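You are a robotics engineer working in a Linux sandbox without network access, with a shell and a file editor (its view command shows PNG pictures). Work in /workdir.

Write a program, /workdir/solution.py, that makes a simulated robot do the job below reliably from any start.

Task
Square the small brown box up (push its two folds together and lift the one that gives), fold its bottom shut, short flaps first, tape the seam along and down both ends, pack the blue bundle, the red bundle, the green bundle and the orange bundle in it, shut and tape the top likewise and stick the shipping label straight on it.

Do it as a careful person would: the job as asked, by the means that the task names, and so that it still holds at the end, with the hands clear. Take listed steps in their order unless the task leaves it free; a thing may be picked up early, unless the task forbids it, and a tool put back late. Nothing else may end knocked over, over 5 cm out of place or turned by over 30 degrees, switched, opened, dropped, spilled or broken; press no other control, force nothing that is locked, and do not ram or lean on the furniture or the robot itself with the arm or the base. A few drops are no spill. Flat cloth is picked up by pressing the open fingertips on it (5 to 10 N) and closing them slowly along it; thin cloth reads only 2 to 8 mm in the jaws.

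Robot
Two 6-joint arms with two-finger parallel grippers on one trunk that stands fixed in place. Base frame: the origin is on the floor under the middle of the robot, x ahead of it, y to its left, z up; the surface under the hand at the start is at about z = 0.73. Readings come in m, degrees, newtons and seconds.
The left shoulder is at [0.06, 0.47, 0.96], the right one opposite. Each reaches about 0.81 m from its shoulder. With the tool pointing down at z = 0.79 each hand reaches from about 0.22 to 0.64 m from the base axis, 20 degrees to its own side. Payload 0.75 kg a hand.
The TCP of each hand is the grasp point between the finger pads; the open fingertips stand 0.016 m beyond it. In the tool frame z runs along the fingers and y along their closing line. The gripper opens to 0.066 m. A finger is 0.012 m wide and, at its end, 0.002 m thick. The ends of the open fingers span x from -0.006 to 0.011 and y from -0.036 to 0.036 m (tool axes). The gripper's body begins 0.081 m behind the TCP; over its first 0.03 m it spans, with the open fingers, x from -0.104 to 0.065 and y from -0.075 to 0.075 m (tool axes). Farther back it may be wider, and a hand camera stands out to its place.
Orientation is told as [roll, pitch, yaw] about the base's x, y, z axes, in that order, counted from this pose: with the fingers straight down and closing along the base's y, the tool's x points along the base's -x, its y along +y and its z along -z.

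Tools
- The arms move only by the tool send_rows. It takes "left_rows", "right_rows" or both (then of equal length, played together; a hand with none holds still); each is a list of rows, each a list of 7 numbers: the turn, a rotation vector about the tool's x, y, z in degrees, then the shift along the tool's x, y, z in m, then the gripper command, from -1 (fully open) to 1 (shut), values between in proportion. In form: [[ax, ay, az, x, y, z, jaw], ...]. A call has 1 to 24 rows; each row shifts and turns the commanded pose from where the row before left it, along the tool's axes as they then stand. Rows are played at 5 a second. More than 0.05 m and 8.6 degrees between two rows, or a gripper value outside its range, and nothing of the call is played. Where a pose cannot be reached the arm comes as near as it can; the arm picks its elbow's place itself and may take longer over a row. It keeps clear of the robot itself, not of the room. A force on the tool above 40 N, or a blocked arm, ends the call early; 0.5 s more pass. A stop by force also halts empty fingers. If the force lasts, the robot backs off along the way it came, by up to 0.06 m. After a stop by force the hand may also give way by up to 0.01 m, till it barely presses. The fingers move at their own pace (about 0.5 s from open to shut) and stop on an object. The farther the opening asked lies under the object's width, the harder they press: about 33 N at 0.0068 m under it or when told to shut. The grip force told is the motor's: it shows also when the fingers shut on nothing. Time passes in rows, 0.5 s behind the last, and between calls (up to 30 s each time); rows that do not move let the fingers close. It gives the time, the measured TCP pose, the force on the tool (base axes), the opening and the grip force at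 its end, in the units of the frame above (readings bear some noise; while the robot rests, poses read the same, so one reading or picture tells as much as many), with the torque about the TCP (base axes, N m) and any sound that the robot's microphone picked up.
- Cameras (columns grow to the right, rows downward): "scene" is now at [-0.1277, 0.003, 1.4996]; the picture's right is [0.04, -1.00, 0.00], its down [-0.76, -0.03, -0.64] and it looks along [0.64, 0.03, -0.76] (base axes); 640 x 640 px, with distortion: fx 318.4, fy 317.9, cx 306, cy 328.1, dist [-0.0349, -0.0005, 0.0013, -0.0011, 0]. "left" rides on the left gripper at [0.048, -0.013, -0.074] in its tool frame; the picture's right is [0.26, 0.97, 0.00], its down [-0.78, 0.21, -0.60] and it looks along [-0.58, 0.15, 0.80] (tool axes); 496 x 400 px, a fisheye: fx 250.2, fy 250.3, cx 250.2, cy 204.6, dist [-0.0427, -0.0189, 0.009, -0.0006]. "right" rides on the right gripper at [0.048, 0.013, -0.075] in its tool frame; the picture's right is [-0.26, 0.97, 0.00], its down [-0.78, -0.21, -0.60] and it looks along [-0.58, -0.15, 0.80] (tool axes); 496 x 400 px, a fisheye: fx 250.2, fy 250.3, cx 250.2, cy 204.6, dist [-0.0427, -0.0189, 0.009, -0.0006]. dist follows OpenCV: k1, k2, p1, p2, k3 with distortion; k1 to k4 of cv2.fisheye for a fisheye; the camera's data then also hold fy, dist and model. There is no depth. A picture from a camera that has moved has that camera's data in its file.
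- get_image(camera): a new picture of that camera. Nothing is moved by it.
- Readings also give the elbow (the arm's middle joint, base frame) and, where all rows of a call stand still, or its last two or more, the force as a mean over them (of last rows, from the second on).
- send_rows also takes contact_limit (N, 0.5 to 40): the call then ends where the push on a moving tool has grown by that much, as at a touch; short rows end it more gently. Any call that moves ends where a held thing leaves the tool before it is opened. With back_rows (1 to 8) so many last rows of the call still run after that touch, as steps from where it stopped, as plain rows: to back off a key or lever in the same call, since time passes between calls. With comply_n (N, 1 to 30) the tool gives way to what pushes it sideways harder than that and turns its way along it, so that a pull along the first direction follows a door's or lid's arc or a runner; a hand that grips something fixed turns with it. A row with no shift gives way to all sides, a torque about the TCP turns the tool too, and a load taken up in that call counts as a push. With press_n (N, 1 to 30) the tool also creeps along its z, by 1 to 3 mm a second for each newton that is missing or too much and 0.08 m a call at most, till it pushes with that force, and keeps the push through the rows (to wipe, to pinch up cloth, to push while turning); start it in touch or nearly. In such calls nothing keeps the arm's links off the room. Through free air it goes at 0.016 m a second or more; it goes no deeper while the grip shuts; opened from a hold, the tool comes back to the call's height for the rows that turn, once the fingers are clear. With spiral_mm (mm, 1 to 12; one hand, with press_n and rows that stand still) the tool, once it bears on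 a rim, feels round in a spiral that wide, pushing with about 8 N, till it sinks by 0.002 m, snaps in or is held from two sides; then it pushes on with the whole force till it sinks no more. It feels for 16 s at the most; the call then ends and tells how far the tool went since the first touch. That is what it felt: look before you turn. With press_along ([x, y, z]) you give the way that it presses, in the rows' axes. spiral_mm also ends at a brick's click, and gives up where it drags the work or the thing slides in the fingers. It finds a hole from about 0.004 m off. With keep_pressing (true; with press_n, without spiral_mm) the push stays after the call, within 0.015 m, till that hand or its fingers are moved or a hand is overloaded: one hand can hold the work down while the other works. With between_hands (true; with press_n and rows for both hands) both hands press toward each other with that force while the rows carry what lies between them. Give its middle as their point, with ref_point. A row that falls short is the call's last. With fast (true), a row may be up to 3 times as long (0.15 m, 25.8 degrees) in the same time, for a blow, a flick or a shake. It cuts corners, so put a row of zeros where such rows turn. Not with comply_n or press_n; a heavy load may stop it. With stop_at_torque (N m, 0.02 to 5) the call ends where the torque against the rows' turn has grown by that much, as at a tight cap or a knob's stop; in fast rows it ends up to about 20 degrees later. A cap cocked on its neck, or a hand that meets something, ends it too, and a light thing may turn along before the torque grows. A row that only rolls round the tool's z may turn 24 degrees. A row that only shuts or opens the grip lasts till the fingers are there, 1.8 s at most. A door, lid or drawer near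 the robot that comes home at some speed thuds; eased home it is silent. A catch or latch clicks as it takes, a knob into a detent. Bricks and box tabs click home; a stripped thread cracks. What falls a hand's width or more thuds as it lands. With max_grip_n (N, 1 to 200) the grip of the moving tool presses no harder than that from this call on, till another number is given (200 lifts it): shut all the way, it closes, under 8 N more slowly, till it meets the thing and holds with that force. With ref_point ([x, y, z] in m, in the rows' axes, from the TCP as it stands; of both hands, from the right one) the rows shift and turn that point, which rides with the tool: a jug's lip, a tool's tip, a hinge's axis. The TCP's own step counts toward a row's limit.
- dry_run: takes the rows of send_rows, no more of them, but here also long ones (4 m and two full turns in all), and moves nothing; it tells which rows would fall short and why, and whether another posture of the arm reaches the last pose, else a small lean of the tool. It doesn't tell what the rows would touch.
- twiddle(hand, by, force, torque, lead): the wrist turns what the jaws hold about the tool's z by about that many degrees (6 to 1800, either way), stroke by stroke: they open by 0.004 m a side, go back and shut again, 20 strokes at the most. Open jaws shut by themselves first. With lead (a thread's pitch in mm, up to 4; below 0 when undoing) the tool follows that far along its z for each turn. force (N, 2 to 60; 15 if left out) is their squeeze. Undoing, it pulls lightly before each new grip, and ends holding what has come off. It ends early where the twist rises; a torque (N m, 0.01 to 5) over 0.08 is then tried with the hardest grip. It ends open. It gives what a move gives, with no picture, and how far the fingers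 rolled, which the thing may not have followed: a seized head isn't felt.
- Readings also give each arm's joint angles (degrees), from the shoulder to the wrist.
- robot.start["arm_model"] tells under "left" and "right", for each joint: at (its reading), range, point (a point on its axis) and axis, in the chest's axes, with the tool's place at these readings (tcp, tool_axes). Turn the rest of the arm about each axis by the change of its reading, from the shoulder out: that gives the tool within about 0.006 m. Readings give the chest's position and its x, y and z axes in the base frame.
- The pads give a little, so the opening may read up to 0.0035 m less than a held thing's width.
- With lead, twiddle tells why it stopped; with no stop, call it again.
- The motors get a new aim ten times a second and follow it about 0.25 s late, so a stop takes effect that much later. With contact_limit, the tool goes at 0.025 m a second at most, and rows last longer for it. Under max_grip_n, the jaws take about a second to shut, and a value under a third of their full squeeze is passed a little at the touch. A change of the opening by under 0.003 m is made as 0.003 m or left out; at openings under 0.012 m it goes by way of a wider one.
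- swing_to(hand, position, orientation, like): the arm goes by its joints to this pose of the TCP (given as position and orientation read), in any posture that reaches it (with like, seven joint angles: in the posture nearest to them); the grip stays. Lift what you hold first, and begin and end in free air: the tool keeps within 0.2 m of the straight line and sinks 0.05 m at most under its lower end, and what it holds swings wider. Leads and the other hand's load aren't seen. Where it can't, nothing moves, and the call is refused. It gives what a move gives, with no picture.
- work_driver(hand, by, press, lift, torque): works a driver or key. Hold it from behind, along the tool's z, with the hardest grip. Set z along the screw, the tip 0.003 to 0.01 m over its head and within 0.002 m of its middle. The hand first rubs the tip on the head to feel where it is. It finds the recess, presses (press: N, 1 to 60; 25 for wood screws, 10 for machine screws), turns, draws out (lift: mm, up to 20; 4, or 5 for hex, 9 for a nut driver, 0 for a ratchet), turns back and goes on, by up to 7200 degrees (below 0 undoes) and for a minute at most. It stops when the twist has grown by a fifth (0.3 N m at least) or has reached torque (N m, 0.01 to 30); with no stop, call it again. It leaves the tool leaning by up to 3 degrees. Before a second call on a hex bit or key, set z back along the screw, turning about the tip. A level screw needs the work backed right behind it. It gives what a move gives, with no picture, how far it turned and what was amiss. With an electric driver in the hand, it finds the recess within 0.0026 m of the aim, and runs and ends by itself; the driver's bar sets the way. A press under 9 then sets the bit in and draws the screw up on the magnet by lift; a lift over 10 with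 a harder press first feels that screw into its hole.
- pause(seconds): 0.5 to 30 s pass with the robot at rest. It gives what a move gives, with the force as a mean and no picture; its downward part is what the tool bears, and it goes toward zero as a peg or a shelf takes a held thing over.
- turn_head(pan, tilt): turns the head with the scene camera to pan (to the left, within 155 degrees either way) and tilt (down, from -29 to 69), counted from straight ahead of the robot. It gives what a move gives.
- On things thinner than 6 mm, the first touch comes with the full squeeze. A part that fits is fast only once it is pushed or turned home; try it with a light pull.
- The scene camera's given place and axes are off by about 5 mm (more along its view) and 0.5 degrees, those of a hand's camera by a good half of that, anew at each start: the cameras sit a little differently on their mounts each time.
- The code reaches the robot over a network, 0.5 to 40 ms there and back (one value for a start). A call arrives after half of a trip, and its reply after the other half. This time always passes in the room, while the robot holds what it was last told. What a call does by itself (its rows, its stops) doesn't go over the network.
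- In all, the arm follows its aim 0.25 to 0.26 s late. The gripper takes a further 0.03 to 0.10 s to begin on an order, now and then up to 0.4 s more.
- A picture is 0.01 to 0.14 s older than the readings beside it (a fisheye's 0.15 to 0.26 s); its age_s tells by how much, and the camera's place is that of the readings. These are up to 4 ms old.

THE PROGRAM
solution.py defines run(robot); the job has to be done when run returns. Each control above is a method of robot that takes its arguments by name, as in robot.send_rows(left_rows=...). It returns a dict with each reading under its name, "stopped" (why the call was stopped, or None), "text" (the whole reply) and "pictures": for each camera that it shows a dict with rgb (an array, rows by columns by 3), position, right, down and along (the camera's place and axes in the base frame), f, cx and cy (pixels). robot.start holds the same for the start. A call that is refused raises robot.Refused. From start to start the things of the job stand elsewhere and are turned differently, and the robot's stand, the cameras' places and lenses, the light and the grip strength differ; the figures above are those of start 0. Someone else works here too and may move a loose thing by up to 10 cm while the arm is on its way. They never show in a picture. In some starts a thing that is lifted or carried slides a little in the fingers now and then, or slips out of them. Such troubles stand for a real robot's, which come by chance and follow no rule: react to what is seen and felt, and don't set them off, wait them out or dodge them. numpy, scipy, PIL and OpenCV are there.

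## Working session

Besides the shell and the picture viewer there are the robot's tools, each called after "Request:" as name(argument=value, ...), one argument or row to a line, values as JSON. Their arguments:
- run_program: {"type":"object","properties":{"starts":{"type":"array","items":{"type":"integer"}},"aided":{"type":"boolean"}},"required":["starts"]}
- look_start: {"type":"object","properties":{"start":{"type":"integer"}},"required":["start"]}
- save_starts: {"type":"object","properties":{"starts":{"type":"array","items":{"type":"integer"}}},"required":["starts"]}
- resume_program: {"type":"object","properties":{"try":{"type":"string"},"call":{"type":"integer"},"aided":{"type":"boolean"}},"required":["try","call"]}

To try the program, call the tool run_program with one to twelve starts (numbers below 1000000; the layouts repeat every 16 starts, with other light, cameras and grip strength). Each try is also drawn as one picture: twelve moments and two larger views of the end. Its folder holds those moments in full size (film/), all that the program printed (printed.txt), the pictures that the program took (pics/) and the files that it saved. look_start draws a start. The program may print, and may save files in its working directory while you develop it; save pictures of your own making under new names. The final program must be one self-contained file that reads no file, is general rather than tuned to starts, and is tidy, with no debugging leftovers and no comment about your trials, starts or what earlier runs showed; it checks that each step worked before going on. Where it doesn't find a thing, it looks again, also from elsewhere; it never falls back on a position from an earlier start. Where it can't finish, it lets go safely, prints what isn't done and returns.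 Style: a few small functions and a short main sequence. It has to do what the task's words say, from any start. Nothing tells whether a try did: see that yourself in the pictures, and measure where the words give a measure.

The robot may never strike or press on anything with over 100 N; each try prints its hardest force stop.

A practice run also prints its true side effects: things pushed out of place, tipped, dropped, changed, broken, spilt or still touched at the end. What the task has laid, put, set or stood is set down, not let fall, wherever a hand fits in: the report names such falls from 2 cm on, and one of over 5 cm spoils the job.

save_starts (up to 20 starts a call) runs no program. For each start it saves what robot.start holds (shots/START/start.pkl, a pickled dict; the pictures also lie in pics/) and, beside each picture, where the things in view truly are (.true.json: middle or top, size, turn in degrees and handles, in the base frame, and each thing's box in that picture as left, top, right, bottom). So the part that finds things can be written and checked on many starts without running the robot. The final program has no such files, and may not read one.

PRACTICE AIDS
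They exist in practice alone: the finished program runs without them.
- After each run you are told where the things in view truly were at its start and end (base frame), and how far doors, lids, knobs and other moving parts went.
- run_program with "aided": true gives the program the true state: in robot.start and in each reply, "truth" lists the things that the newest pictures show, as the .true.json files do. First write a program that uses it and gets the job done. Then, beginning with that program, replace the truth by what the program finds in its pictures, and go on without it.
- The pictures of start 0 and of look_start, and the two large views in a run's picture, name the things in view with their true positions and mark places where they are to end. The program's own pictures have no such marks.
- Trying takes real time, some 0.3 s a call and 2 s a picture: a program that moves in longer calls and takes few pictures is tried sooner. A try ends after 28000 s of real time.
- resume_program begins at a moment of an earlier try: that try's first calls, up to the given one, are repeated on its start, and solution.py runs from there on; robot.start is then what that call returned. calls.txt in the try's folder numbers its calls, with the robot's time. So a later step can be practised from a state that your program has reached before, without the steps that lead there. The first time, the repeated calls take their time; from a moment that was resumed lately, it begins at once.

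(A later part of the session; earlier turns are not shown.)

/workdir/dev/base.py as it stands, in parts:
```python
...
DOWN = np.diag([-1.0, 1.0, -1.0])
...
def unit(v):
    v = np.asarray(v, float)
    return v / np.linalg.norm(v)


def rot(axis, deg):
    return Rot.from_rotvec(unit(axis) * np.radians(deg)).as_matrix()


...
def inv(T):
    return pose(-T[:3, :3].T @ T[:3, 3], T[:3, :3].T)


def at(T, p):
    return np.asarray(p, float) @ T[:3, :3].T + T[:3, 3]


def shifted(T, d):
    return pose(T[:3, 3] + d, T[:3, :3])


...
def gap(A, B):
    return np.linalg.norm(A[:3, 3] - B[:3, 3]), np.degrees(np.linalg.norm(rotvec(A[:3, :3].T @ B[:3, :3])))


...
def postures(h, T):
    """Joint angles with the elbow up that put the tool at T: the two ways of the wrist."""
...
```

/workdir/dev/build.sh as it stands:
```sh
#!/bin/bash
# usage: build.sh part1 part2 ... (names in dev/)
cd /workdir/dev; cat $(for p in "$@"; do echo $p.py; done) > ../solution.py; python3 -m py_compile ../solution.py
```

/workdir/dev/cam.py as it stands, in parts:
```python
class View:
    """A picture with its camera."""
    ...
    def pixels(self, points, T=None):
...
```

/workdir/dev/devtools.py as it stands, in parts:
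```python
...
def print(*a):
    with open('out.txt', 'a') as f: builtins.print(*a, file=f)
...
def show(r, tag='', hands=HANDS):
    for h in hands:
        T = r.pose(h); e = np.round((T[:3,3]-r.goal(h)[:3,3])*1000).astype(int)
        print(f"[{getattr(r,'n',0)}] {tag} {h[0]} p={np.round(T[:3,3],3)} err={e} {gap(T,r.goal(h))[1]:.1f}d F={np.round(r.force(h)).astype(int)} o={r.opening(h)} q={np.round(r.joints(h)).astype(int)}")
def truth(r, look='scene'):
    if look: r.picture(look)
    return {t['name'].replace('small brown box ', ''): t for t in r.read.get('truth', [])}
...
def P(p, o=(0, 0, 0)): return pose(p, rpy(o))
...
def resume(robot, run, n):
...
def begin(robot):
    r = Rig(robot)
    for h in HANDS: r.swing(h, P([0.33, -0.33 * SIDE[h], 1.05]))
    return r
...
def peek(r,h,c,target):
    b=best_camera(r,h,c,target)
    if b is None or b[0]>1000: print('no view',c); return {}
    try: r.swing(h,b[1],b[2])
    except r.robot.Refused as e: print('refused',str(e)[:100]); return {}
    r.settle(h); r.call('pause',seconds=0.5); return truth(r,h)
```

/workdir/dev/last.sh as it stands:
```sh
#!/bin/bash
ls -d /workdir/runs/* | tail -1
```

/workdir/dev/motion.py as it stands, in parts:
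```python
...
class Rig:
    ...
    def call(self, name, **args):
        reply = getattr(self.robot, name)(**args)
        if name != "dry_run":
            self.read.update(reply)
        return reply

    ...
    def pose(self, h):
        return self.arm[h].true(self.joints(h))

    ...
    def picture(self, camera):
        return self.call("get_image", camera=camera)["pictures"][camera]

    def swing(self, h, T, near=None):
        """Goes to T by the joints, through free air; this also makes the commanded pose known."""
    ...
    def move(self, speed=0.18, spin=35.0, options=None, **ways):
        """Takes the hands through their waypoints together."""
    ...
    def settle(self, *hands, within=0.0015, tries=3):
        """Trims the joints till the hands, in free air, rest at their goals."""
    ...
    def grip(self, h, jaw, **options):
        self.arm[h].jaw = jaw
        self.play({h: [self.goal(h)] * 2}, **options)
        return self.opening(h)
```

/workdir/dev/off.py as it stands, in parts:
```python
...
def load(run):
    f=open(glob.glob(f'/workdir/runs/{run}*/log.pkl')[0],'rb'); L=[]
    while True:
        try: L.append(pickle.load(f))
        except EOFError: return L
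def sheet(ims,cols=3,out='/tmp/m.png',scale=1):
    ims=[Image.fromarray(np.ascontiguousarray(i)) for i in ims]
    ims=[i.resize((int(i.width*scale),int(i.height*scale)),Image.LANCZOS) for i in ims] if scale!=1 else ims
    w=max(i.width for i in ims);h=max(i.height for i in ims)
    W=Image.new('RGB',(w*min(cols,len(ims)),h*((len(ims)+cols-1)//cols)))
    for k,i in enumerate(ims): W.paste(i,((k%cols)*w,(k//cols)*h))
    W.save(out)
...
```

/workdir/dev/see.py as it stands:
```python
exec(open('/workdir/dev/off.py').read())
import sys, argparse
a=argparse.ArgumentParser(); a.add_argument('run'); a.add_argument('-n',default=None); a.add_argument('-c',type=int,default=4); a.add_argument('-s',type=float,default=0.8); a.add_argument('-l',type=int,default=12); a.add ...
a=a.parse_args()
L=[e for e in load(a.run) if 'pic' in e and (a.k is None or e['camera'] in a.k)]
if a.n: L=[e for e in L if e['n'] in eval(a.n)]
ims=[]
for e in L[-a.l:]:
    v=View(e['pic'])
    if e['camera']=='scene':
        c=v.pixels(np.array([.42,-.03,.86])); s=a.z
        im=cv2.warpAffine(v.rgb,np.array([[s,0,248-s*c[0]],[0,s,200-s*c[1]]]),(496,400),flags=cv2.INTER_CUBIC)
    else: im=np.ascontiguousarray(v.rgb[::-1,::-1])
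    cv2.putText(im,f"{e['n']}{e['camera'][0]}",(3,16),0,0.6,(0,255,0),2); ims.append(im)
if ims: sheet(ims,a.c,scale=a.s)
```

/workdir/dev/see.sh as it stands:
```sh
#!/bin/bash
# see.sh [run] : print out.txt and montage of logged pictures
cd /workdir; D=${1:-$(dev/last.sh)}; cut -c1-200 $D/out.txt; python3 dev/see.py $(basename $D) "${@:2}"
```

View /tmp/m.png

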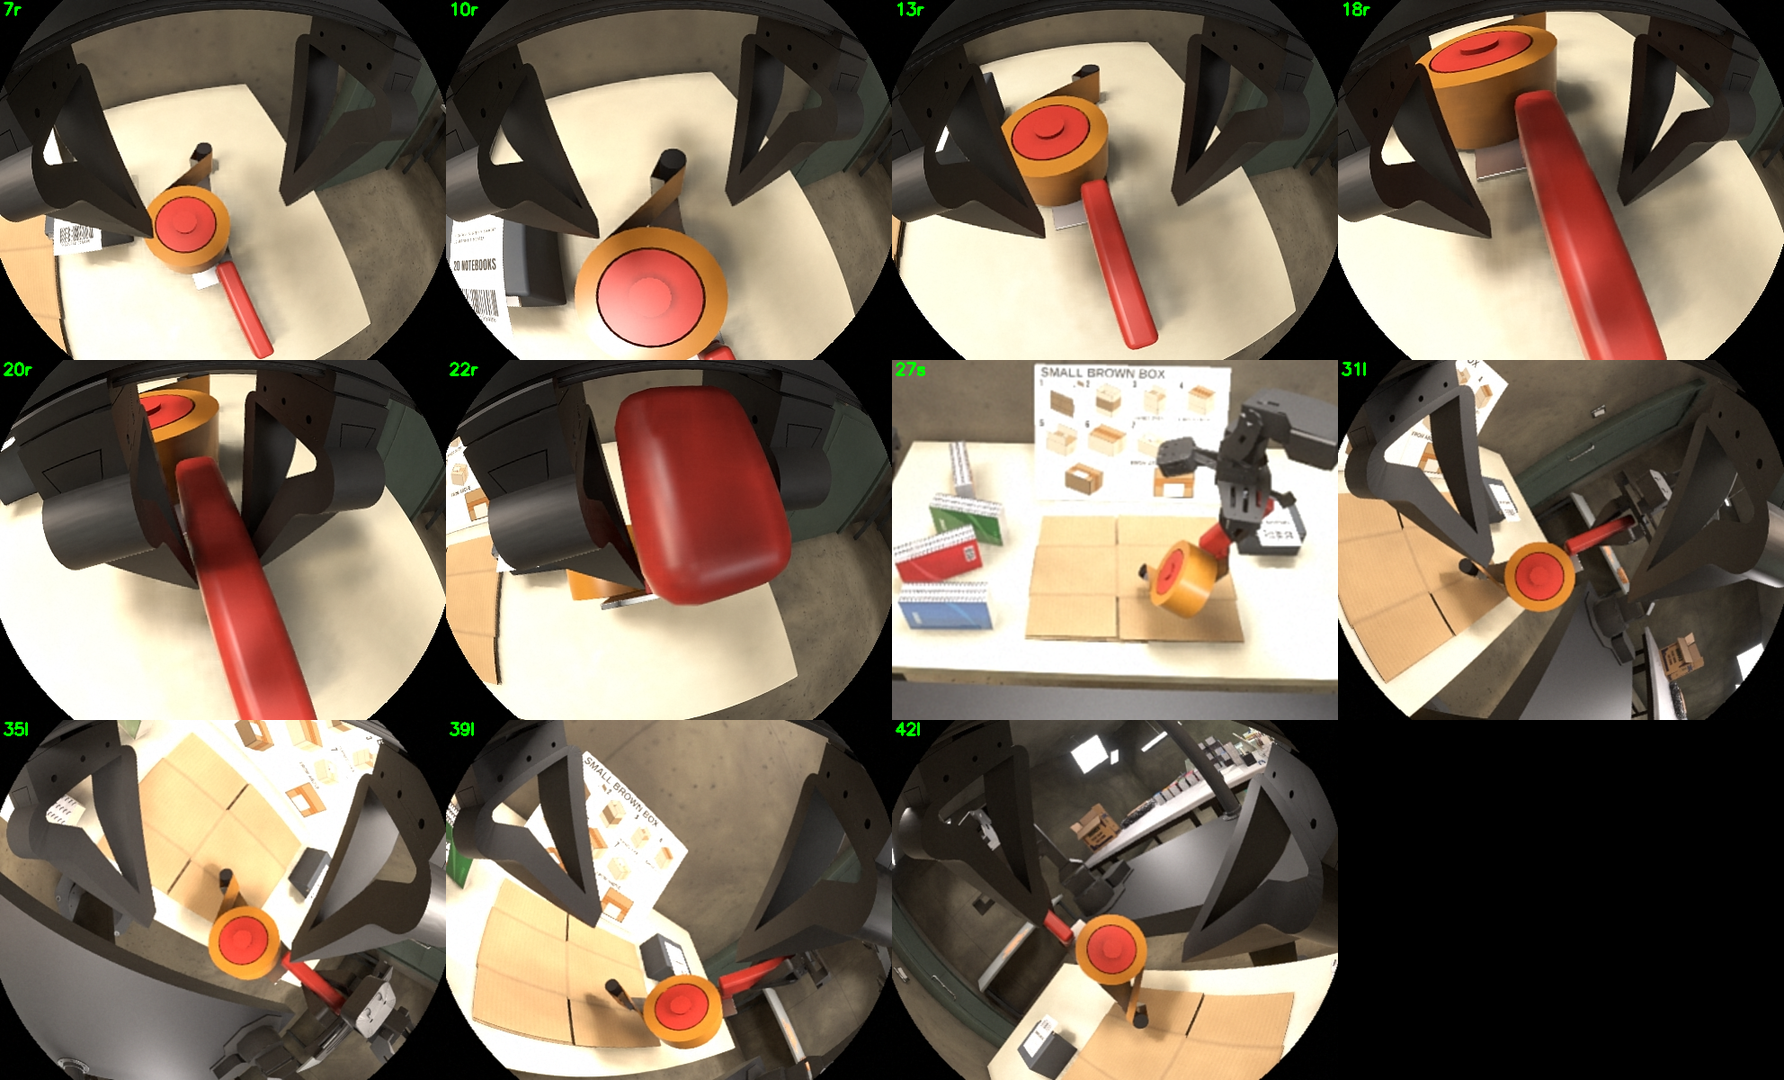

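```bash
cd /workdir && cat > dev/e9.py <<'EOF'
def run(robot):
    r = resume(robot,'018',42)
    r.swing('left',P([0.33,0.33,1.05]))
    r.move(right=P([0.36,-0.14,1.14],[0,0,60])); r.move(right=pose([0.36,-0.12,1.16],rot(Z,80)@rot(Y,-25)@DOWN)); r.settle('right'); t=truth(r)['red tape gun']; print(t); show(r)
    u=rot(Z,t['yaw'])@rot(Y,t['tilt'])
    N=np.array(t['centre'])+u@[0.135,0,0]
    for d in [[0.05,0,0.12],[0.09,0.0,0.09],[0.02,0.11,0.06],[0.11,0.06,0.02],[0.08,-0.08,0.06],[0.12,0,0.0]]:
        peek(r,'left',N+u@np.array(d),N)
EOF
dev/build.sh base motion devtools e9
```

```text
(no output)
```

Request:
resume_program(
  try="018_start2",
  call=42,
  aided=true,
)

```text
start 2: the program ran to its end; ended at 64 s after 27 calls; force stops 0; side effects: ship gun is still touched; picture: runs/019_start2/film.png
truly, at the start (base frame, m): small brown box middle [0.446, 0.022, 0.732], turned -90.0 degrees; blue bundle middle [0.331, 0.26, 0.78], turned -88.0 degrees; small brown box inside top [0.391, 0.022, 0.816], turned -90.0 degrees; red bundle middle [0.433, 0.305, 0.78], turned 116.0 degrees; green bundle middle [0.531, 0.269, 0.78], turned -101.0 degrees; orange bundle middle [0.657, 0.312, 0.78], turned -161.0 degrees; shipping label middle [0.521, -0.34, 0.805], turned -90.0 degrees; small brown box back bottom flap middle [0.343, -0.142, 0.741], turned to 0.0 degrees (shut 90.0, open 0.0); small brown box back wall middle [0.446, -0.142, 0.741], turned to 178.0 degrees (shut 90.0, open 0.0); small brown box front bottom flap middle [0.343, 0.022, 0.732], turned to 0.0 degrees (shut 90.0, open 0.0); small brown box left bottom flap middle [0.347, 0.05, 0.739], turned to 0.0 degrees (shut 90.0, open 0.0); small brown box left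 wall middle [0.446, 0.05, 0.739], turned to 2.0 degrees (shut 90.0, open 0.0); small brown box back top flap middle [0.549, -0.142, 0.741], turned to 0.0 degrees (shut 90.0, open 0.0); small brown box front top flap middle [0.549, 0.022, 0.732], turned to 0.0 degrees (shut 90.0, open 0.0); small brown box left top flap middle [0.545, 0.05, 0.739], turned to 0.0 degrees (shut 90.0, open 0.0); label feeder middle [0.547, -0.34, 0.767], turned -90.0 degrees
truly, at the end (base frame, m): blue bundle middle [0.331, 0.26, 0.78], turned -88.0 degrees; small brown box inside top [0.391, 0.022, 0.816], turned -90.0 degrees; red bundle middle [0.433, 0.305, 0.78], turned 116.0 degrees; green bundle middle [0.531, 0.269, 0.78], turned -101.0 degrees; orange bundle middle [0.657, 0.312, 0.78], turned -161.0 degrees; shipping label middle [0.521, -0.34, 0.805], turned -90.0 degrees; red tape gun middle [0.352, -0.082, 1.091], turned 76.0 degrees; small brown box left bottom flap middle [0.347, 0.05, 0.739], turned to 0.0 degrees (shut 90.0, open 0.0); small brown box left wall middle [0.446, 0.05, 0.739], turned to 2.0 degrees (shut 90.0, open 0.0); small brown box front bottom flap middle [0.343, 0.022, 0.732], turned to 0.0 degrees (shut 90.0, open 0.0); small brown box left top flap middle [0.545, 0.05, 0.739], turned to 0.0 degrees (shut 90.0, open 0.0); small brown box front top flap middle [0.549, 0.022, 0.732], turned to 0.0 degrees (shut 90.0, open 0.0); small brown box back bottom flap middle [0.343, -0.142, 0.741], turned to 0.0 degrees (shut 90.0, open 0.0); small brown box back wall middle [0.446, -0.142, 0.741], turned to 178.0 degrees (shut 90.0, open 0.0); small brown box back top flap middle [0.549, -0.142, 0.741], turned to 0.0 degrees (shut 90.0, open 0.0); leaflet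 middle [0.735, -0.06, 0.863], turned -90.0 degrees
truly, parts that move: small brown box back bottom flap turns from 90 (shut) to 0 (open) degrees: 0 at the start, 0 to 0 on the way, 0 at the end; small brown box back wall turns from 90 (shut) to 0 (open) degrees: 178 at the start, 178 to 178 on the way, 178 at the end; small brown box front bottom flap turns from 90 (shut) to 0 (open) degrees: 0 at the start, 0 to 0 on the way, 0 at the end; small brown box left bottom flap turns from 90 (shut) to 0 (open) degrees: 0 at the start, 0 to 0 on the way, 0 at the end; small brown box left wall turns from 90 (shut) to 0 (open) degrees: 2 at the start, 2 to 2 on the way, 2 at the end; small brown box back top flap turns from 90 (shut) to 0 (open) degrees: 0 at the start, 0 to 0 on the way, 0 at the end; small brown box front top flap turns from 90 (shut) to 0 (open) degrees: 0 at the start, 0 to 0 on the way, 0 at the end; small brown box left top flap turns from 90 (shut) to 0 (open) degrees: 0 at the start, 0 to 0 on the way, 0 at the end
```

```bash
cd /workdir && dev/see.sh "" -l 12 -s 1.2 -c 3| grep -v ' l p='
```

```text
{'name': 'red tape gun', 'centre': [0.361, -0.055, 1.109], 'size': [0.307, 0.125, 0.058], 'yaw': 77.0, 'tilt': 40, 'foot_top_z': [0.988, 1.23], 'handles': [[0.362, -0.129, 1.169]]}
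[49]  r p=[ 0.361 -0.121  1.162] err=[ 1 -1  2] 0.5d F=[ 5  3 -4] o=0.0217 q=[ 43   9  63  15  88 -34]
refused it found no way there; nothing moved
refused it found no way there; nothing moved
```

View /tmp/m.png

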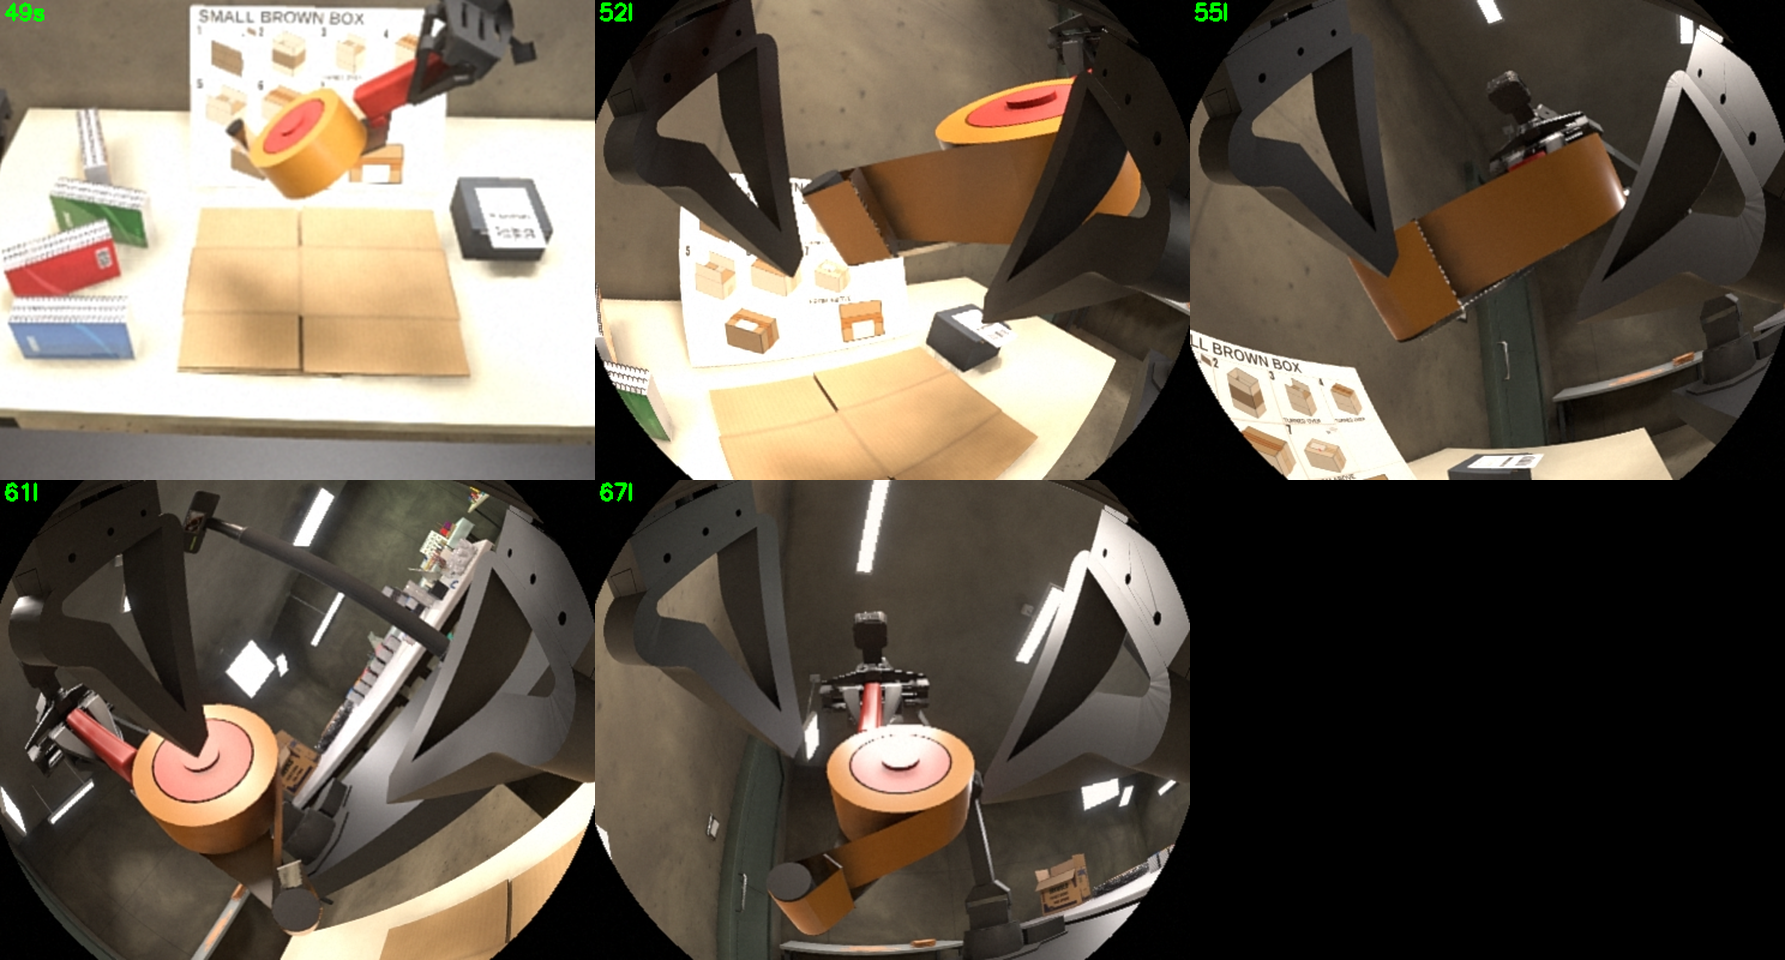

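```bash
cd /workdir && python3 - <<'EOF'
exec(open('/workdir/dev/off.py').read())
L={e['n']:e for e in load('018') if 'pic' in e}
L.update({e['n']:e for e in load('019') if 'pic' in e})
def ortho(v,G,z,x0,x1,y0,y1,res=0.0004):
    xs=np.arange(x1,x0,-res); ys=np.arange(y1,y0,-res)
    P=np.stack(np.broadcast_arrays(xs[:,None],ys[None,:],z),-1)
    px=v.pixels(at(G,P)).astype(np.float32)
    im=cv2.remap(v.rgb,px[...,0],px[...,1],cv2.INTER_CUBIC)
    for x in np.arange(np.ceil(x0/.02)*.02,x1,.02):
        i=int((x1-x)/res); cv2.line(im,(0,i),(im.shape[1],i),(0,255,0),1); cv2.putText(im,f'{x*1000:.0f}',(0,i-2),0,0.4,(0,0,255),1)
    for y in np.arange(np.ceil(y0/.02)*.02,y1,.02):
        j=int((y1-y)/res); cv2.line(im,(j,0),(j,im.shape[0]),(0,255,0),1); cv2.putText(im,f'{y*1000:.0f}',(j+2,10),0,0.4,(0,0,255),1)
    return im
G=pose([0.45,-0.493,0.759],rot(Z,5))
ims=[ortho(View(L[7]['pic']),G,0.025,-.17,.18,-.08,.08),ortho(View(L[10]['pic']),G,0.025,-.17,.18,-.08,.08),ortho(View(L[7]['pic']),G,0.012,-.17,.18,-.08,.08)]
def crop(n,c,w=70):
    im=L[n]['pic']['rgb'][::-1,::-1]; return cv2.resize(np.ascontiguousarray(im[c[1]-w:c[1]+w,c[0]-w:c[0]+w]),(436,436),interpolation=cv2.INTER_CUBIC)
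ims.append(np.vstack([crop(61,(245,345),50),crop(67,(185,335),60)]))
sheet(ims,4)
EOF
```

```text
(no output)
```

View /tmp/m.png

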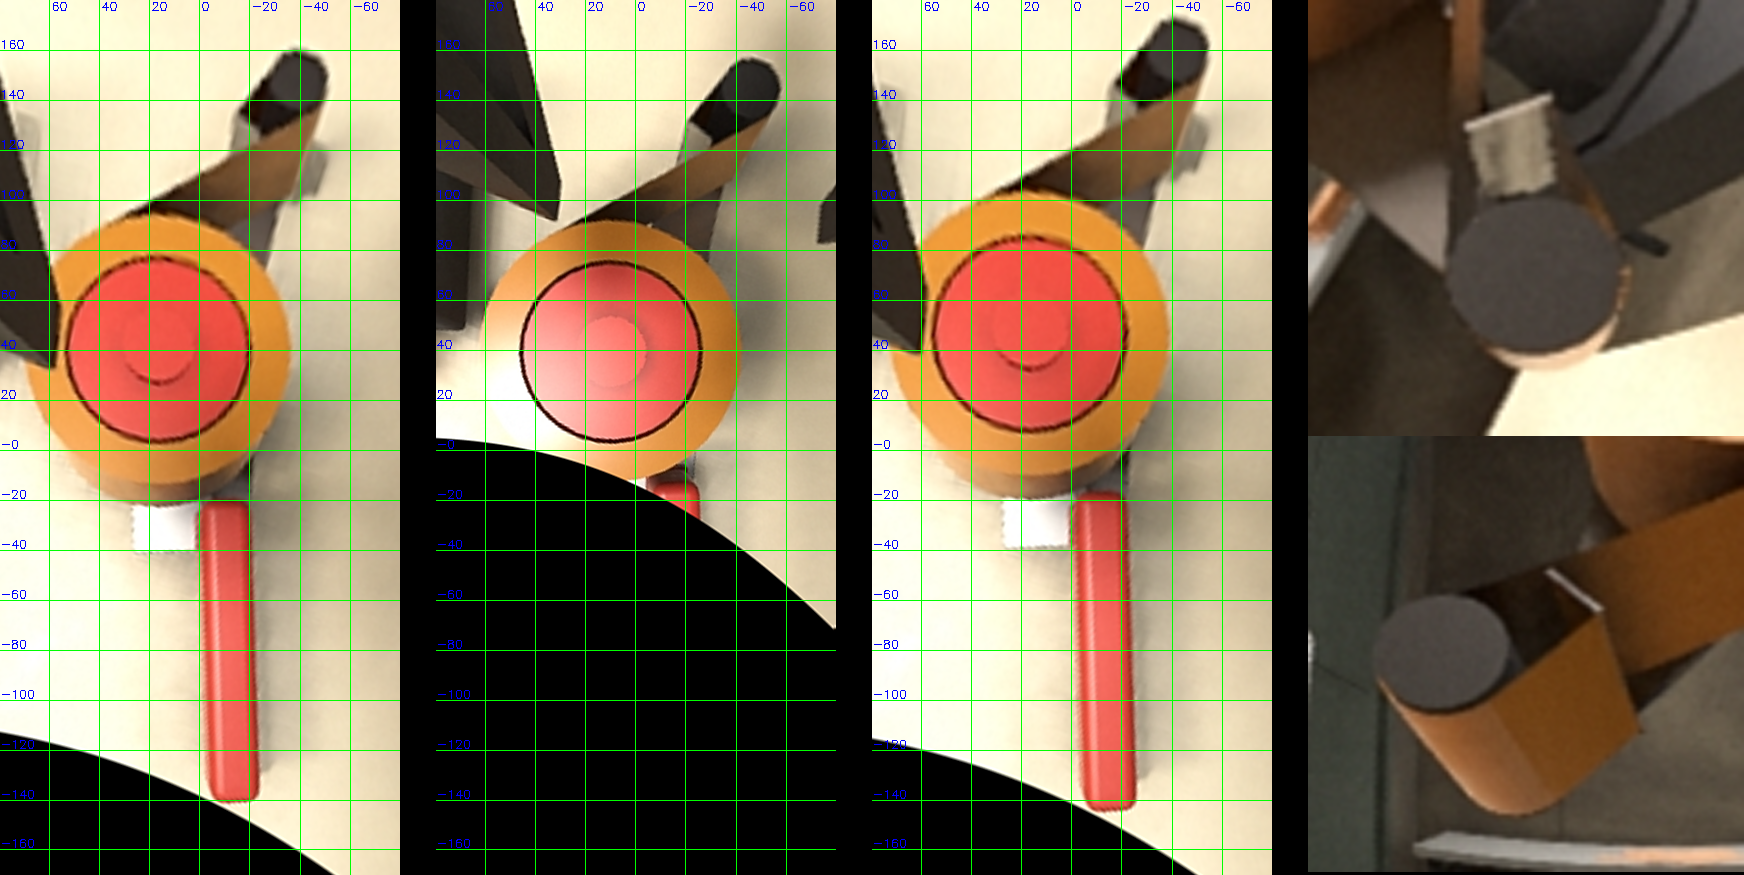

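```bash
cd /workdir
cat > dev/e10.py <<'EOF'
def gun(t):
    g=t['red tape gun']; return pose(g['centre'],rot(Z,g['yaw'])@rot(Y,g['tilt']))
def run(robot):
    r = begin(robot)
    r.move(right=P([0.40,-0.50,0.95])); r.settle('right'); G=gun(truth(r,'right'))
    for pitch,gx,gz in [(0,-.042,-.008),(30,-.048,-.005),(45,-.05,-.005),(60,-.05,-.004),(60,-.075,-.004)]:
        T=G@pose([gx,-.017,gz],rot(Y,-pitch)@DOWN)
        r.move(right=shifted(T,[0,0,0.07])); r.move(right=T,speed=0.06); r.settle('right'); 
        r.grip('right',1); show(r,f'pitch {pitch}',['right'])
        r.move(right=shifted(T,[0,0,0.04]),speed=0.05); r.call('pause',seconds=2); t=truth(r,'right'); print(t['red tape gun']); show(r,'',['right'])
        r.move(right=T,speed=0.05); r.grip('right',-1); r.move(right=shifted(T,[0,0,0.07])); G=gun(truth(r,'right'))
EOF
dev/build.sh base motion devtools e10; python3 - <<'EOF'
exec(open('/workdir/dev/off.py').read())
G=pose([0.45,-0.493,0.759],rot(Z,5))
for pitch,gx,gz in [(0,-.042,-.008),(30,-.048,-.005),(45,-.05,-.005),(60,-.05,-.004),(60,-.075,-.004)]:
    T=G@pose([gx,-.017,gz],rot(Y,-pitch)@DOWN)
    print(pitch,[np.round(q) for q in postures('right',T)],np.round(postures('right',shifted(T,[0,0,.07]))[0]))
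EOF
```

```text
0 [array([ -7.,  27., 120.,   0.,  33., -12.]), array([  -7.,   27.,  120., -180.,  -33.,  168.])] [ -7.  16. 119.   0.  45. -12.]
30 [array([ -12.,   22.,  142.,  146.,   16., -162.]), array([-12.,  22., 142., -34., -16.,  18.])] [-12.   6. 142.  71.   9. -86.]
45 [array([ -16.,   28.,  149.,  158.,   43., -179.]), array([-16.,  28., 149., -22., -43.,   1.])] [ -16.    9.  151.  146.   27. -164.]
60 [array([-19.,  41., 151., 158.,  71., 175.]), array([-19.,  41., 151., -22., -71.,  -5.])] [ -19.   19.  156.  154.   56. -178.]
60 [array([-23.,  42., 155., 155.,  76., 172.]), array([-23.,  42., 155., -25., -76.,  -8.])] [ -23.   19.  161.  152.   59. -180.]
```

```bash
cd /workdir && python3 - <<'EOF'
s=open('dev/e10.py').read()
s=s.replace("(30,-.048,-.005),","").replace("r.move(right=shifted(T,[0,0,0.07])); r.move(right=T,speed=0.06)","r.swing('right',shifted(T,[0,0,0.07]),np.array([0,20,140,0,-pitch,0])); r.move(right=T,speed=0.06)")
open('dev/e10.py','w').write(s)
EOF
dev/build.sh base motion devtools e10
```

```text
(no output)
```

Request:
run_program(
  starts=[2],
  aided=true,
)

```text
start 2: the program ran to its end; ended at 60 s after 50 calls; force stops 0; side effects: none; picture: runs/020_start2/film.png
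truly, at the start (base frame, m): small brown box middle [0.446, 0.022, 0.732], turned -90.0 degrees; blue bundle middle [0.331, 0.26, 0.78], turned -88.0 degrees; small brown box inside top [0.391, 0.022, 0.816], turned -90.0 degrees; red bundle middle [0.433, 0.305, 0.78], turned 116.0 degrees; green bundle middle [0.531, 0.269, 0.78], turned -101.0 degrees; orange bundle middle [0.657, 0.312, 0.78], turned -161.0 degrees; shipping label middle [0.521, -0.34, 0.805], turned -90.0 degrees; small brown box back bottom flap middle [0.343, -0.142, 0.741], turned to 0.0 degrees (shut 90.0, open 0.0); small brown box back wall middle [0.446, -0.142, 0.741], turned to 178.0 degrees (shut 90.0, open 0.0); small brown box front bottom flap middle [0.343, 0.022, 0.732], turned to 0.0 degrees (shut 90.0, open 0.0); small brown box left bottom flap middle [0.347, 0.05, 0.739], turned to 0.0 degrees (shut 90.0, open 0.0); small brown box left wall middle [0.446, 0.05, 0.739], turned to 2.0 degrees (shut 90.0, open 0.0); small brown box back top flap middle [0.549, -0.142, 0.741], turned to 0.0 degrees (shut 90.0, open 0.0); small brown box front top flap middle [0.549, 0.022, 0.732], turned to 0.0 degrees (shut 90.0, open 0.0); small brown box left top flap middle [0.545, 0.05, 0.739], turned to 0.0 degrees (shut 90.0, open 0.0); label feeder middle [0.547, -0.34, 0.767], turned -90.0 degrees
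truly, at the end (base frame, m): small brown box middle [0.446, 0.022, 0.732], turned -90.0 degrees; blue bundle middle [0.331, 0.26, 0.78], turned -88.0 degrees; small brown box inside top [0.391, 0.022, 0.816], turned -90.0 degrees; red bundle middle [0.433, 0.305, 0.78], turned 116.0 degrees; green bundle middle [0.531, 0.269, 0.78], turned -101.0 degrees; orange bundle middle [0.657, 0.312, 0.78], turned -161.0 degrees; shipping label middle [0.521, -0.34, 0.805], turned -90.0 degrees; red tape gun middle [0.438, -0.465, 0.759], turned 13.0 degrees; label feeder middle [0.547, -0.34, 0.767], turned -90.0 degrees; small brown box right bottom flap middle [0.347, -0.17, 0.735], turned to -0.0 degrees (shut 90.0, open 0.0); small brown box right wall middle [0.446, -0.17, 0.735], turned to 2.0 degrees (shut 90.0, open 0.0); small brown box back bottom flap middle [0.343, -0.142, 0.741], turned to 0.0 degrees (shut 90.0, open 0.0); small brown box back wall middle [0.446, -0.142, 0.741], turned to 178.0 degrees (shut 90.0, open 0.0); small brown box right top flap middle [0.545, -0.17, 0.735], turned to -0.0 degrees (shut 90.0, open 0.0); small brown box back top flap middle [0.549, -0.142, 0.741], turned to 0.0 degrees (shut 90.0, open 0.0); small brown box left bottom flap middle [0.347, 0.05, 0.739], turned to 0.0 degrees (shut 90.0, open 0.0)
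truly, parts that move: small brown box back bottom flap turns from 90 (shut) to 0 (open) degrees: 0 at the start, 0 to 0 on the way, 0 at the end; small brown box back wall turns from 90 (shut) to 0 (open) degrees: 178 at the start, 178 to 178 on the way, 178 at the end; small brown box front bottom flap turns from 90 (shut) to 0 (open) degrees: 0 at the start, 0 to 0 on the way, 0 at the end; small brown box left bottom flap turns from 90 (shut) to 0 (open) degrees: 0 at the start, 0 to 0 on the way, 0 at the end; small brown box left wall turns from 90 (shut) to 0 (open) degrees: 2 at the start, 2 to 2 on the way, 2 at the end; small brown box back top flap turns from 90 (shut) to 0 (open) degrees: 0 at the start, 0 to 0 on the way, 0 at the end; small brown box front top flap turns from 90 (shut) to 0 (open) degrees: 0 at the start, 0 to 0 on the way, 0 at the end; small brown box left top flap turns from 90 (shut) to 0 (open) degrees: 0 at the start, 0 to 0 on the way, 0 at the end
```

```bash
cd /workdir && dev/see.sh "" -l 12 -s 0.7 -c 5| grep -v ' l p='
```

```text
[10] pitch 0 r p=[ 0.409 -0.514  0.751] err=[-1 -1  0] 0.2d F=[2 0 4] o=0.0217 q=[ -7  26 120   0  33 -12]
{'name': 'red tape gun', 'centre': [0.448, -0.493, 0.786], 'size': [0.307, 0.125, 0.058], 'yaw': 4.0, 'tilt': 12, 'foot_top_z': [0.724, 0.848], 'handles': [[0.358, -0.516, 0.805]]}
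[13]  r p=[ 0.405 -0.514  0.788] err=[-5 -1 -3] 1.0d F=[ 1  0 -9] o=0.0217 q=[ -7  21 120   0  40 -12]
[20] pitch 45 r p=[ 0.402 -0.516  0.755] err=[ 1 -3  1] 0.6d F=[-3 -1  3] o=0.0226 q=[-15  28 149 -18 -43   1]
{'name': 'red tape gun', 'centre': [0.441, -0.484, 0.792], 'size': [0.307, 0.125, 0.058], 'yaw': 8.0, 'tilt': 2, 'foot_top_z': [0.758, 0.825], 'handles': [[0.35, -0.514, 0.794]]}
[23]  r p=[ 0.394 -0.515  0.788] err=[-6 -1 -6] 1.4d F=[  2  -1 -12] o=0.0226 q=[-15  18 152 -22 -34   6]
[31] pitch 60 r p=[ 0.401 -0.509  0.755] err=[ 1 -3  0] 0.6d F=[-3  0  4] o=0.0226 q=[-20  41 151 -25 -71  -6]
{'name': 'red tape gun', 'centre': [0.438, -0.468, 0.792], 'size': [0.307, 0.125, 0.058], 'yaw': 14.0, 'tilt': 1, 'foot_top_z': [0.762, 0.822], 'handles': [[0.351, -0.507, 0.792]]}
[34]  r p=[ 0.394 -0.506  0.788] err=[-5  1 -7] 1.4d F=[  1   0 -12] o=0.0226 q=[-20  30 155 -27 -63  -2]
[43] pitch 60 r p=[ 0.376 -0.51   0.753] err=[ 0 -7 -2] 1.4d F=[-3 -4  2] o=0.0217 q=[-28  42 153 -36 -72 -11]
{'name': 'red tape gun', 'centre': [0.434, -0.462, 0.789], 'size': [0.307, 0.125, 0.058], 'yaw': 13.0, 'tilt': 2, 'foot_top_z': [0.755, 0.823], 'handles': [[0.347, -0.5, 0.791]]}
[46]  r p=[ 0.368 -0.505  0.786] err=[-8 -2 -9] 2.5d F=[ -2  -2 -16] o=0.022 q=[-28  30 158 -39 -64  -5]
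```

View /tmp/m.png

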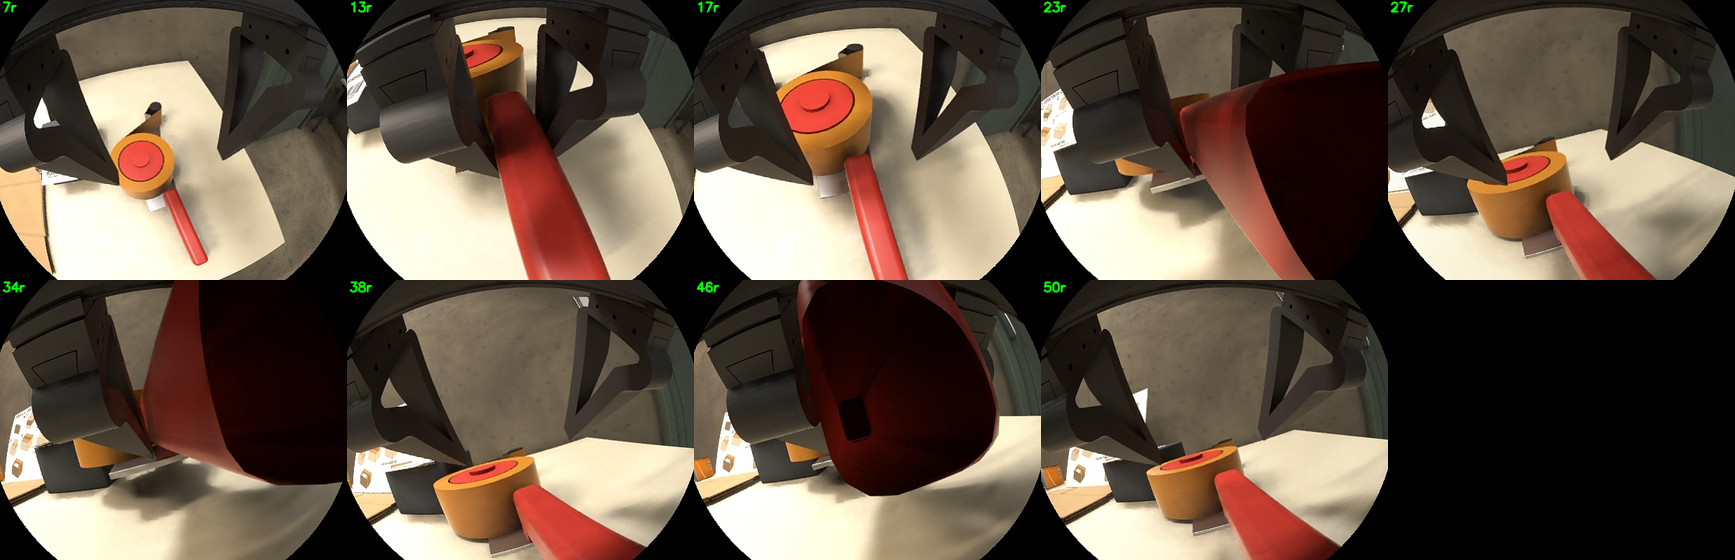

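```bash
cd /workdir && cat >> dev/devtools.py <<'EOF'
ROLLER=np.array([0.142,-0.045,0])
def gun_lying(t):
    g=t['red tape gun']; return pose(g['centre'],rot(Z,g['yaw'])@rot(Y,g['tilt']))
def gun_held(r,t,sign=-1):
    g=t['red tape gun']; T=r.pose('right'); y=sign*T[:3,1]; d=np.array(g['centre'])-g['handles'][0]
    x=unit(d-y*(d@y)); return inv(T)@pose(g['centre'],np.column_stack([x,y,np.cross(x,y)]))
def gun_at(p,t,tilt):
    "gun pose with the roller axis at p, travelling along t, leaning by tilt towards t"
    t=unit(t); k=np.cross(Z,t); R=rot(k,tilt)@np.column_stack([-Z,-t,k])
    return pose(np.array(p)-R@ROLLER,R)
EOF
cat > dev/e10.py <<'EOF'
def run(robot):
    r = begin(robot)
    r.move(right=P([0.40,-0.50,0.95])); r.settle('right'); G=gun_lying(truth(r,'right'))
    T=G@pose([-.046,-.017,-.004],rot(Y,-42)@rot(Z,180)@DOWN)
    r.swing('right',shifted(T,[0,0,0.07]),np.array([0,20,140,160,40,0])); r.move(right=T,speed=0.06); r.settle('right'); r.picture('right')
    r.grip('right',1); show(r,'',['right'])
    r.move(right=shifted(T,[0,0,0.07]),speed=0.05); r.call('pause',seconds=1); t=truth(r,'right'); print(t['red tape gun']); show(r,'',['right'])
    H=gun_held(r,t); print(H); r.mem={'H':H}
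    r.move(right=shifted(T,[0.06,0,0.28])); show(r,'',['right'])
    W=gun_at([0.54,-0.17,0.85],-X,0)@inv(H)
    r.swing('right',W,np.array([30,0,90,0,60,0])); show(r,'',['right']); t=truth(r); H2=gun_held(r,t); print(H2, gap(H,H2))
EOF
dev/build.sh base motion devtools e10;  python3 - <<'EOF'
exec(open('/workdir/dev/off.py').read())
G=pose([0.45,-0.493,0.759],rot(Z,5))
T=G@pose([-.046,-.017,-.004],rot(Y,-42)@rot(Z,180)@DOWN)
for d in [[0,0,0],[0,0,.07],[0.02,0,.14],[.04,0,.21],[.06,0,.28]]: print([np.round(q) for q in postures('right',shifted(T,d))])
EOF
```

```text
[array([-15.,  26., 147., 158.,  36.,   4.]), array([ -15.,   26.,  147.,  -22.,  -36., -176.])]
[array([-15.,   8., 149., 142.,  21.,  22.]), array([ -15.,    8.,  149.,  -38.,  -21., -158.])]
[array([-13.,  -5., 142.,  80.,  12.,  87.]), array([ -13.,   -5.,  142., -100.,  -12.,  -93.])]
[array([-12., -11., 132.,  32.,  22., 136.]), array([ -12.,  -11.,  132., -148.,  -22.,  -44.])]
[array([-12., -13., 119.,  19.,  35., 151.]), array([ -12.,  -13.,  119., -161.,  -35.,  -29.])]
```

Request:
run_program(
  starts=[2],
  aided=true,
)

```text
start 2: the program ran to its end; ended at 23 s after 15 calls; force stops 0; side effects: ship gun is still touched; picture: runs/021_start2/film.png
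truly, at the start (base frame, m): small brown box middle [0.446, 0.022, 0.732], turned -90.0 degrees; blue bundle middle [0.331, 0.26, 0.78], turned -88.0 degrees; small brown box inside top [0.391, 0.022, 0.816], turned -90.0 degrees; red bundle middle [0.433, 0.305, 0.78], turned 116.0 degrees; green bundle middle [0.531, 0.269, 0.78], turned -101.0 degrees; orange bundle middle [0.657, 0.312, 0.78], turned -161.0 degrees; shipping label middle [0.521, -0.34, 0.805], turned -90.0 degrees; small brown box back bottom flap middle [0.343, -0.142, 0.741], turned to 0.0 degrees (shut 90.0, open 0.0); small brown box back wall middle [0.446, -0.142, 0.741], turned to 178.0 degrees (shut 90.0, open 0.0); small brown box front bottom flap middle [0.343, 0.022, 0.732], turned to 0.0 degrees (shut 90.0, open 0.0); small brown box left bottom flap middle [0.347, 0.05, 0.739], turned to 0.0 degrees (shut 90.0, open 0.0); small brown box left wall middle [0.446, 0.05, 0.739], turned to 2.0 degrees (shut 90.0, open 0.0); small brown box back top flap middle [0.549, -0.142, 0.741], turned to 0.0 degrees (shut 90.0, open 0.0); small brown box front top flap middle [0.549, 0.022, 0.732], turned to 0.0 degrees (shut 90.0, open 0.0); small brown box left top flap middle [0.545, 0.05, 0.739], turned to 0.0 degrees (shut 90.0, open 0.0); label feeder middle [0.547, -0.34, 0.767], turned -90.0 degrees
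truly, at the end (base frame, m): small brown box middle [0.446, 0.022, 0.732], turned -90.0 degrees; blue bundle middle [0.331, 0.26, 0.78], turned -88.0 degrees; small brown box inside top [0.391, 0.022, 0.816], turned -90.0 degrees; red bundle middle [0.433, 0.305, 0.78], turned 116.0 degrees; green bundle middle [0.531, 0.269, 0.78], turned -101.0 degrees; orange bundle middle [0.657, 0.312, 0.78], turned -161.0 degrees; shipping label middle [0.521, -0.34, 0.805], turned -90.0 degrees; red tape gun middle [0.57, -0.163, 0.986], turned -149.0 degrees; small brown box back top flap middle [0.549, -0.142, 0.741], turned to 0.0 degrees (shut 90.0, open 0.0); leaflet middle [0.735, -0.06, 0.863], turned -90.0 degrees; small brown box back wall middle [0.446, -0.142, 0.741], turned to 178.0 degrees (shut 90.0, open 0.0); label feeder middle [0.547, -0.34, 0.767], turned -90.0 degrees; small brown box front top flap middle [0.549, 0.022, 0.732], turned to 0.0 degrees (shut 90.0, open 0.0); small brown box back bottom flap middle [0.343, -0.142, 0.741], turned to 0.0 degrees (shut 90.0, open 0.0); small brown box left top flap middle [0.545, 0.05, 0.739], turned to 0.0 degrees (shut 90.0, open 0.0); small brown box left wall middle [0.446, 0.05, 0.739], turned to 2.0 degrees (shut 90.0, open 0.0)
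truly, parts that move: small brown box back bottom flap turns from 90 (shut) to 0 (open) degrees: 0 at the start, 0 to 0 on the way, 0 at the end; small brown box back wall turns from 90 (shut) to 0 (open) degrees: 178 at the start, 178 to 178 on the way, 178 at the end; small brown box front bottom flap turns from 90 (shut) to 0 (open) degrees: 0 at the start, 0 to 0 on the way, 0 at the end; small brown box left bottom flap turns from 90 (shut) to 0 (open) degrees: 0 at the start, 0 to 0 on the way, 0 at the end; small brown box left wall turns from 90 (shut) to 0 (open) degrees: 2 at the start, 2 to 2 on the way, 2 at the end; small brown box back top flap turns from 90 (shut) to 0 (open) degrees: 0 at the start, 0 to 0 on the way, 0 at the end; small brown box front top flap turns from 90 (shut) to 0 (open) degrees: 0 at the start, 0 to 0 on the way, 0 at the end; small brown box left top flap turns from 90 (shut) to 0 (open) degrees: 0 at the start, 0 to 0 on the way, 0 at the end
```

```bash
cd /workdir && dev/see.sh "" -l 12 -s 0.9 -c 4| grep -v ' l p='
```

```text
[9]  r p=[ 0.406 -0.515  0.754] err=[ 1 -1 -1] 0.5d F=[-3 -1  2] o=0.022 q=[-15  27 147 158  36   3]
{'name': 'red tape gun', 'centre': [0.443, -0.483, 0.82], 'size': [0.307, 0.125, 0.058], 'yaw': 6.0, 'tilt': 5, 'foot_top_z': [0.778, 0.862], 'handles': [[0.352, -0.509, 0.827]]}
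[12]  r p=[ 0.399 -0.513  0.818] err=[-6  1 -7] 1.8d F=[  3  -2 -10] o=0.0217 q=[-15   8 149 140  21  22]
[[ 0.7115 -0.      0.7027  0.0365]
 [ 0.     -1.     -0.     -0.0253]
 [ 0.7027 -0.     -0.7115  0.0285]
 [ 0.      0.      0.      1.    ]]
[13]  r p=[ 0.464 -0.513  1.028] err=[-2  1 -7] 1.2d F=[ 0 -1 -8] o=0.0217 q=[-11 -13 120  19  35 151]
[14]  r p=[ 0.557 -0.162  1.031] err=[-3  3 -7] 1.4d F=[-12  -3  -7] o=0.0217 q=[ 19  37  51  43  79 -75]
[[ 0.7301 -0.      0.6834  0.033 ]
 [-0.     -1.      0.     -0.0138]
 [ 0.6834  0.     -0.7301  0.0299]
 [ 0.      0.      0.      1.    ]] (np.float64(0.012106769328168258), np.float64(1.5378405043643812))
```

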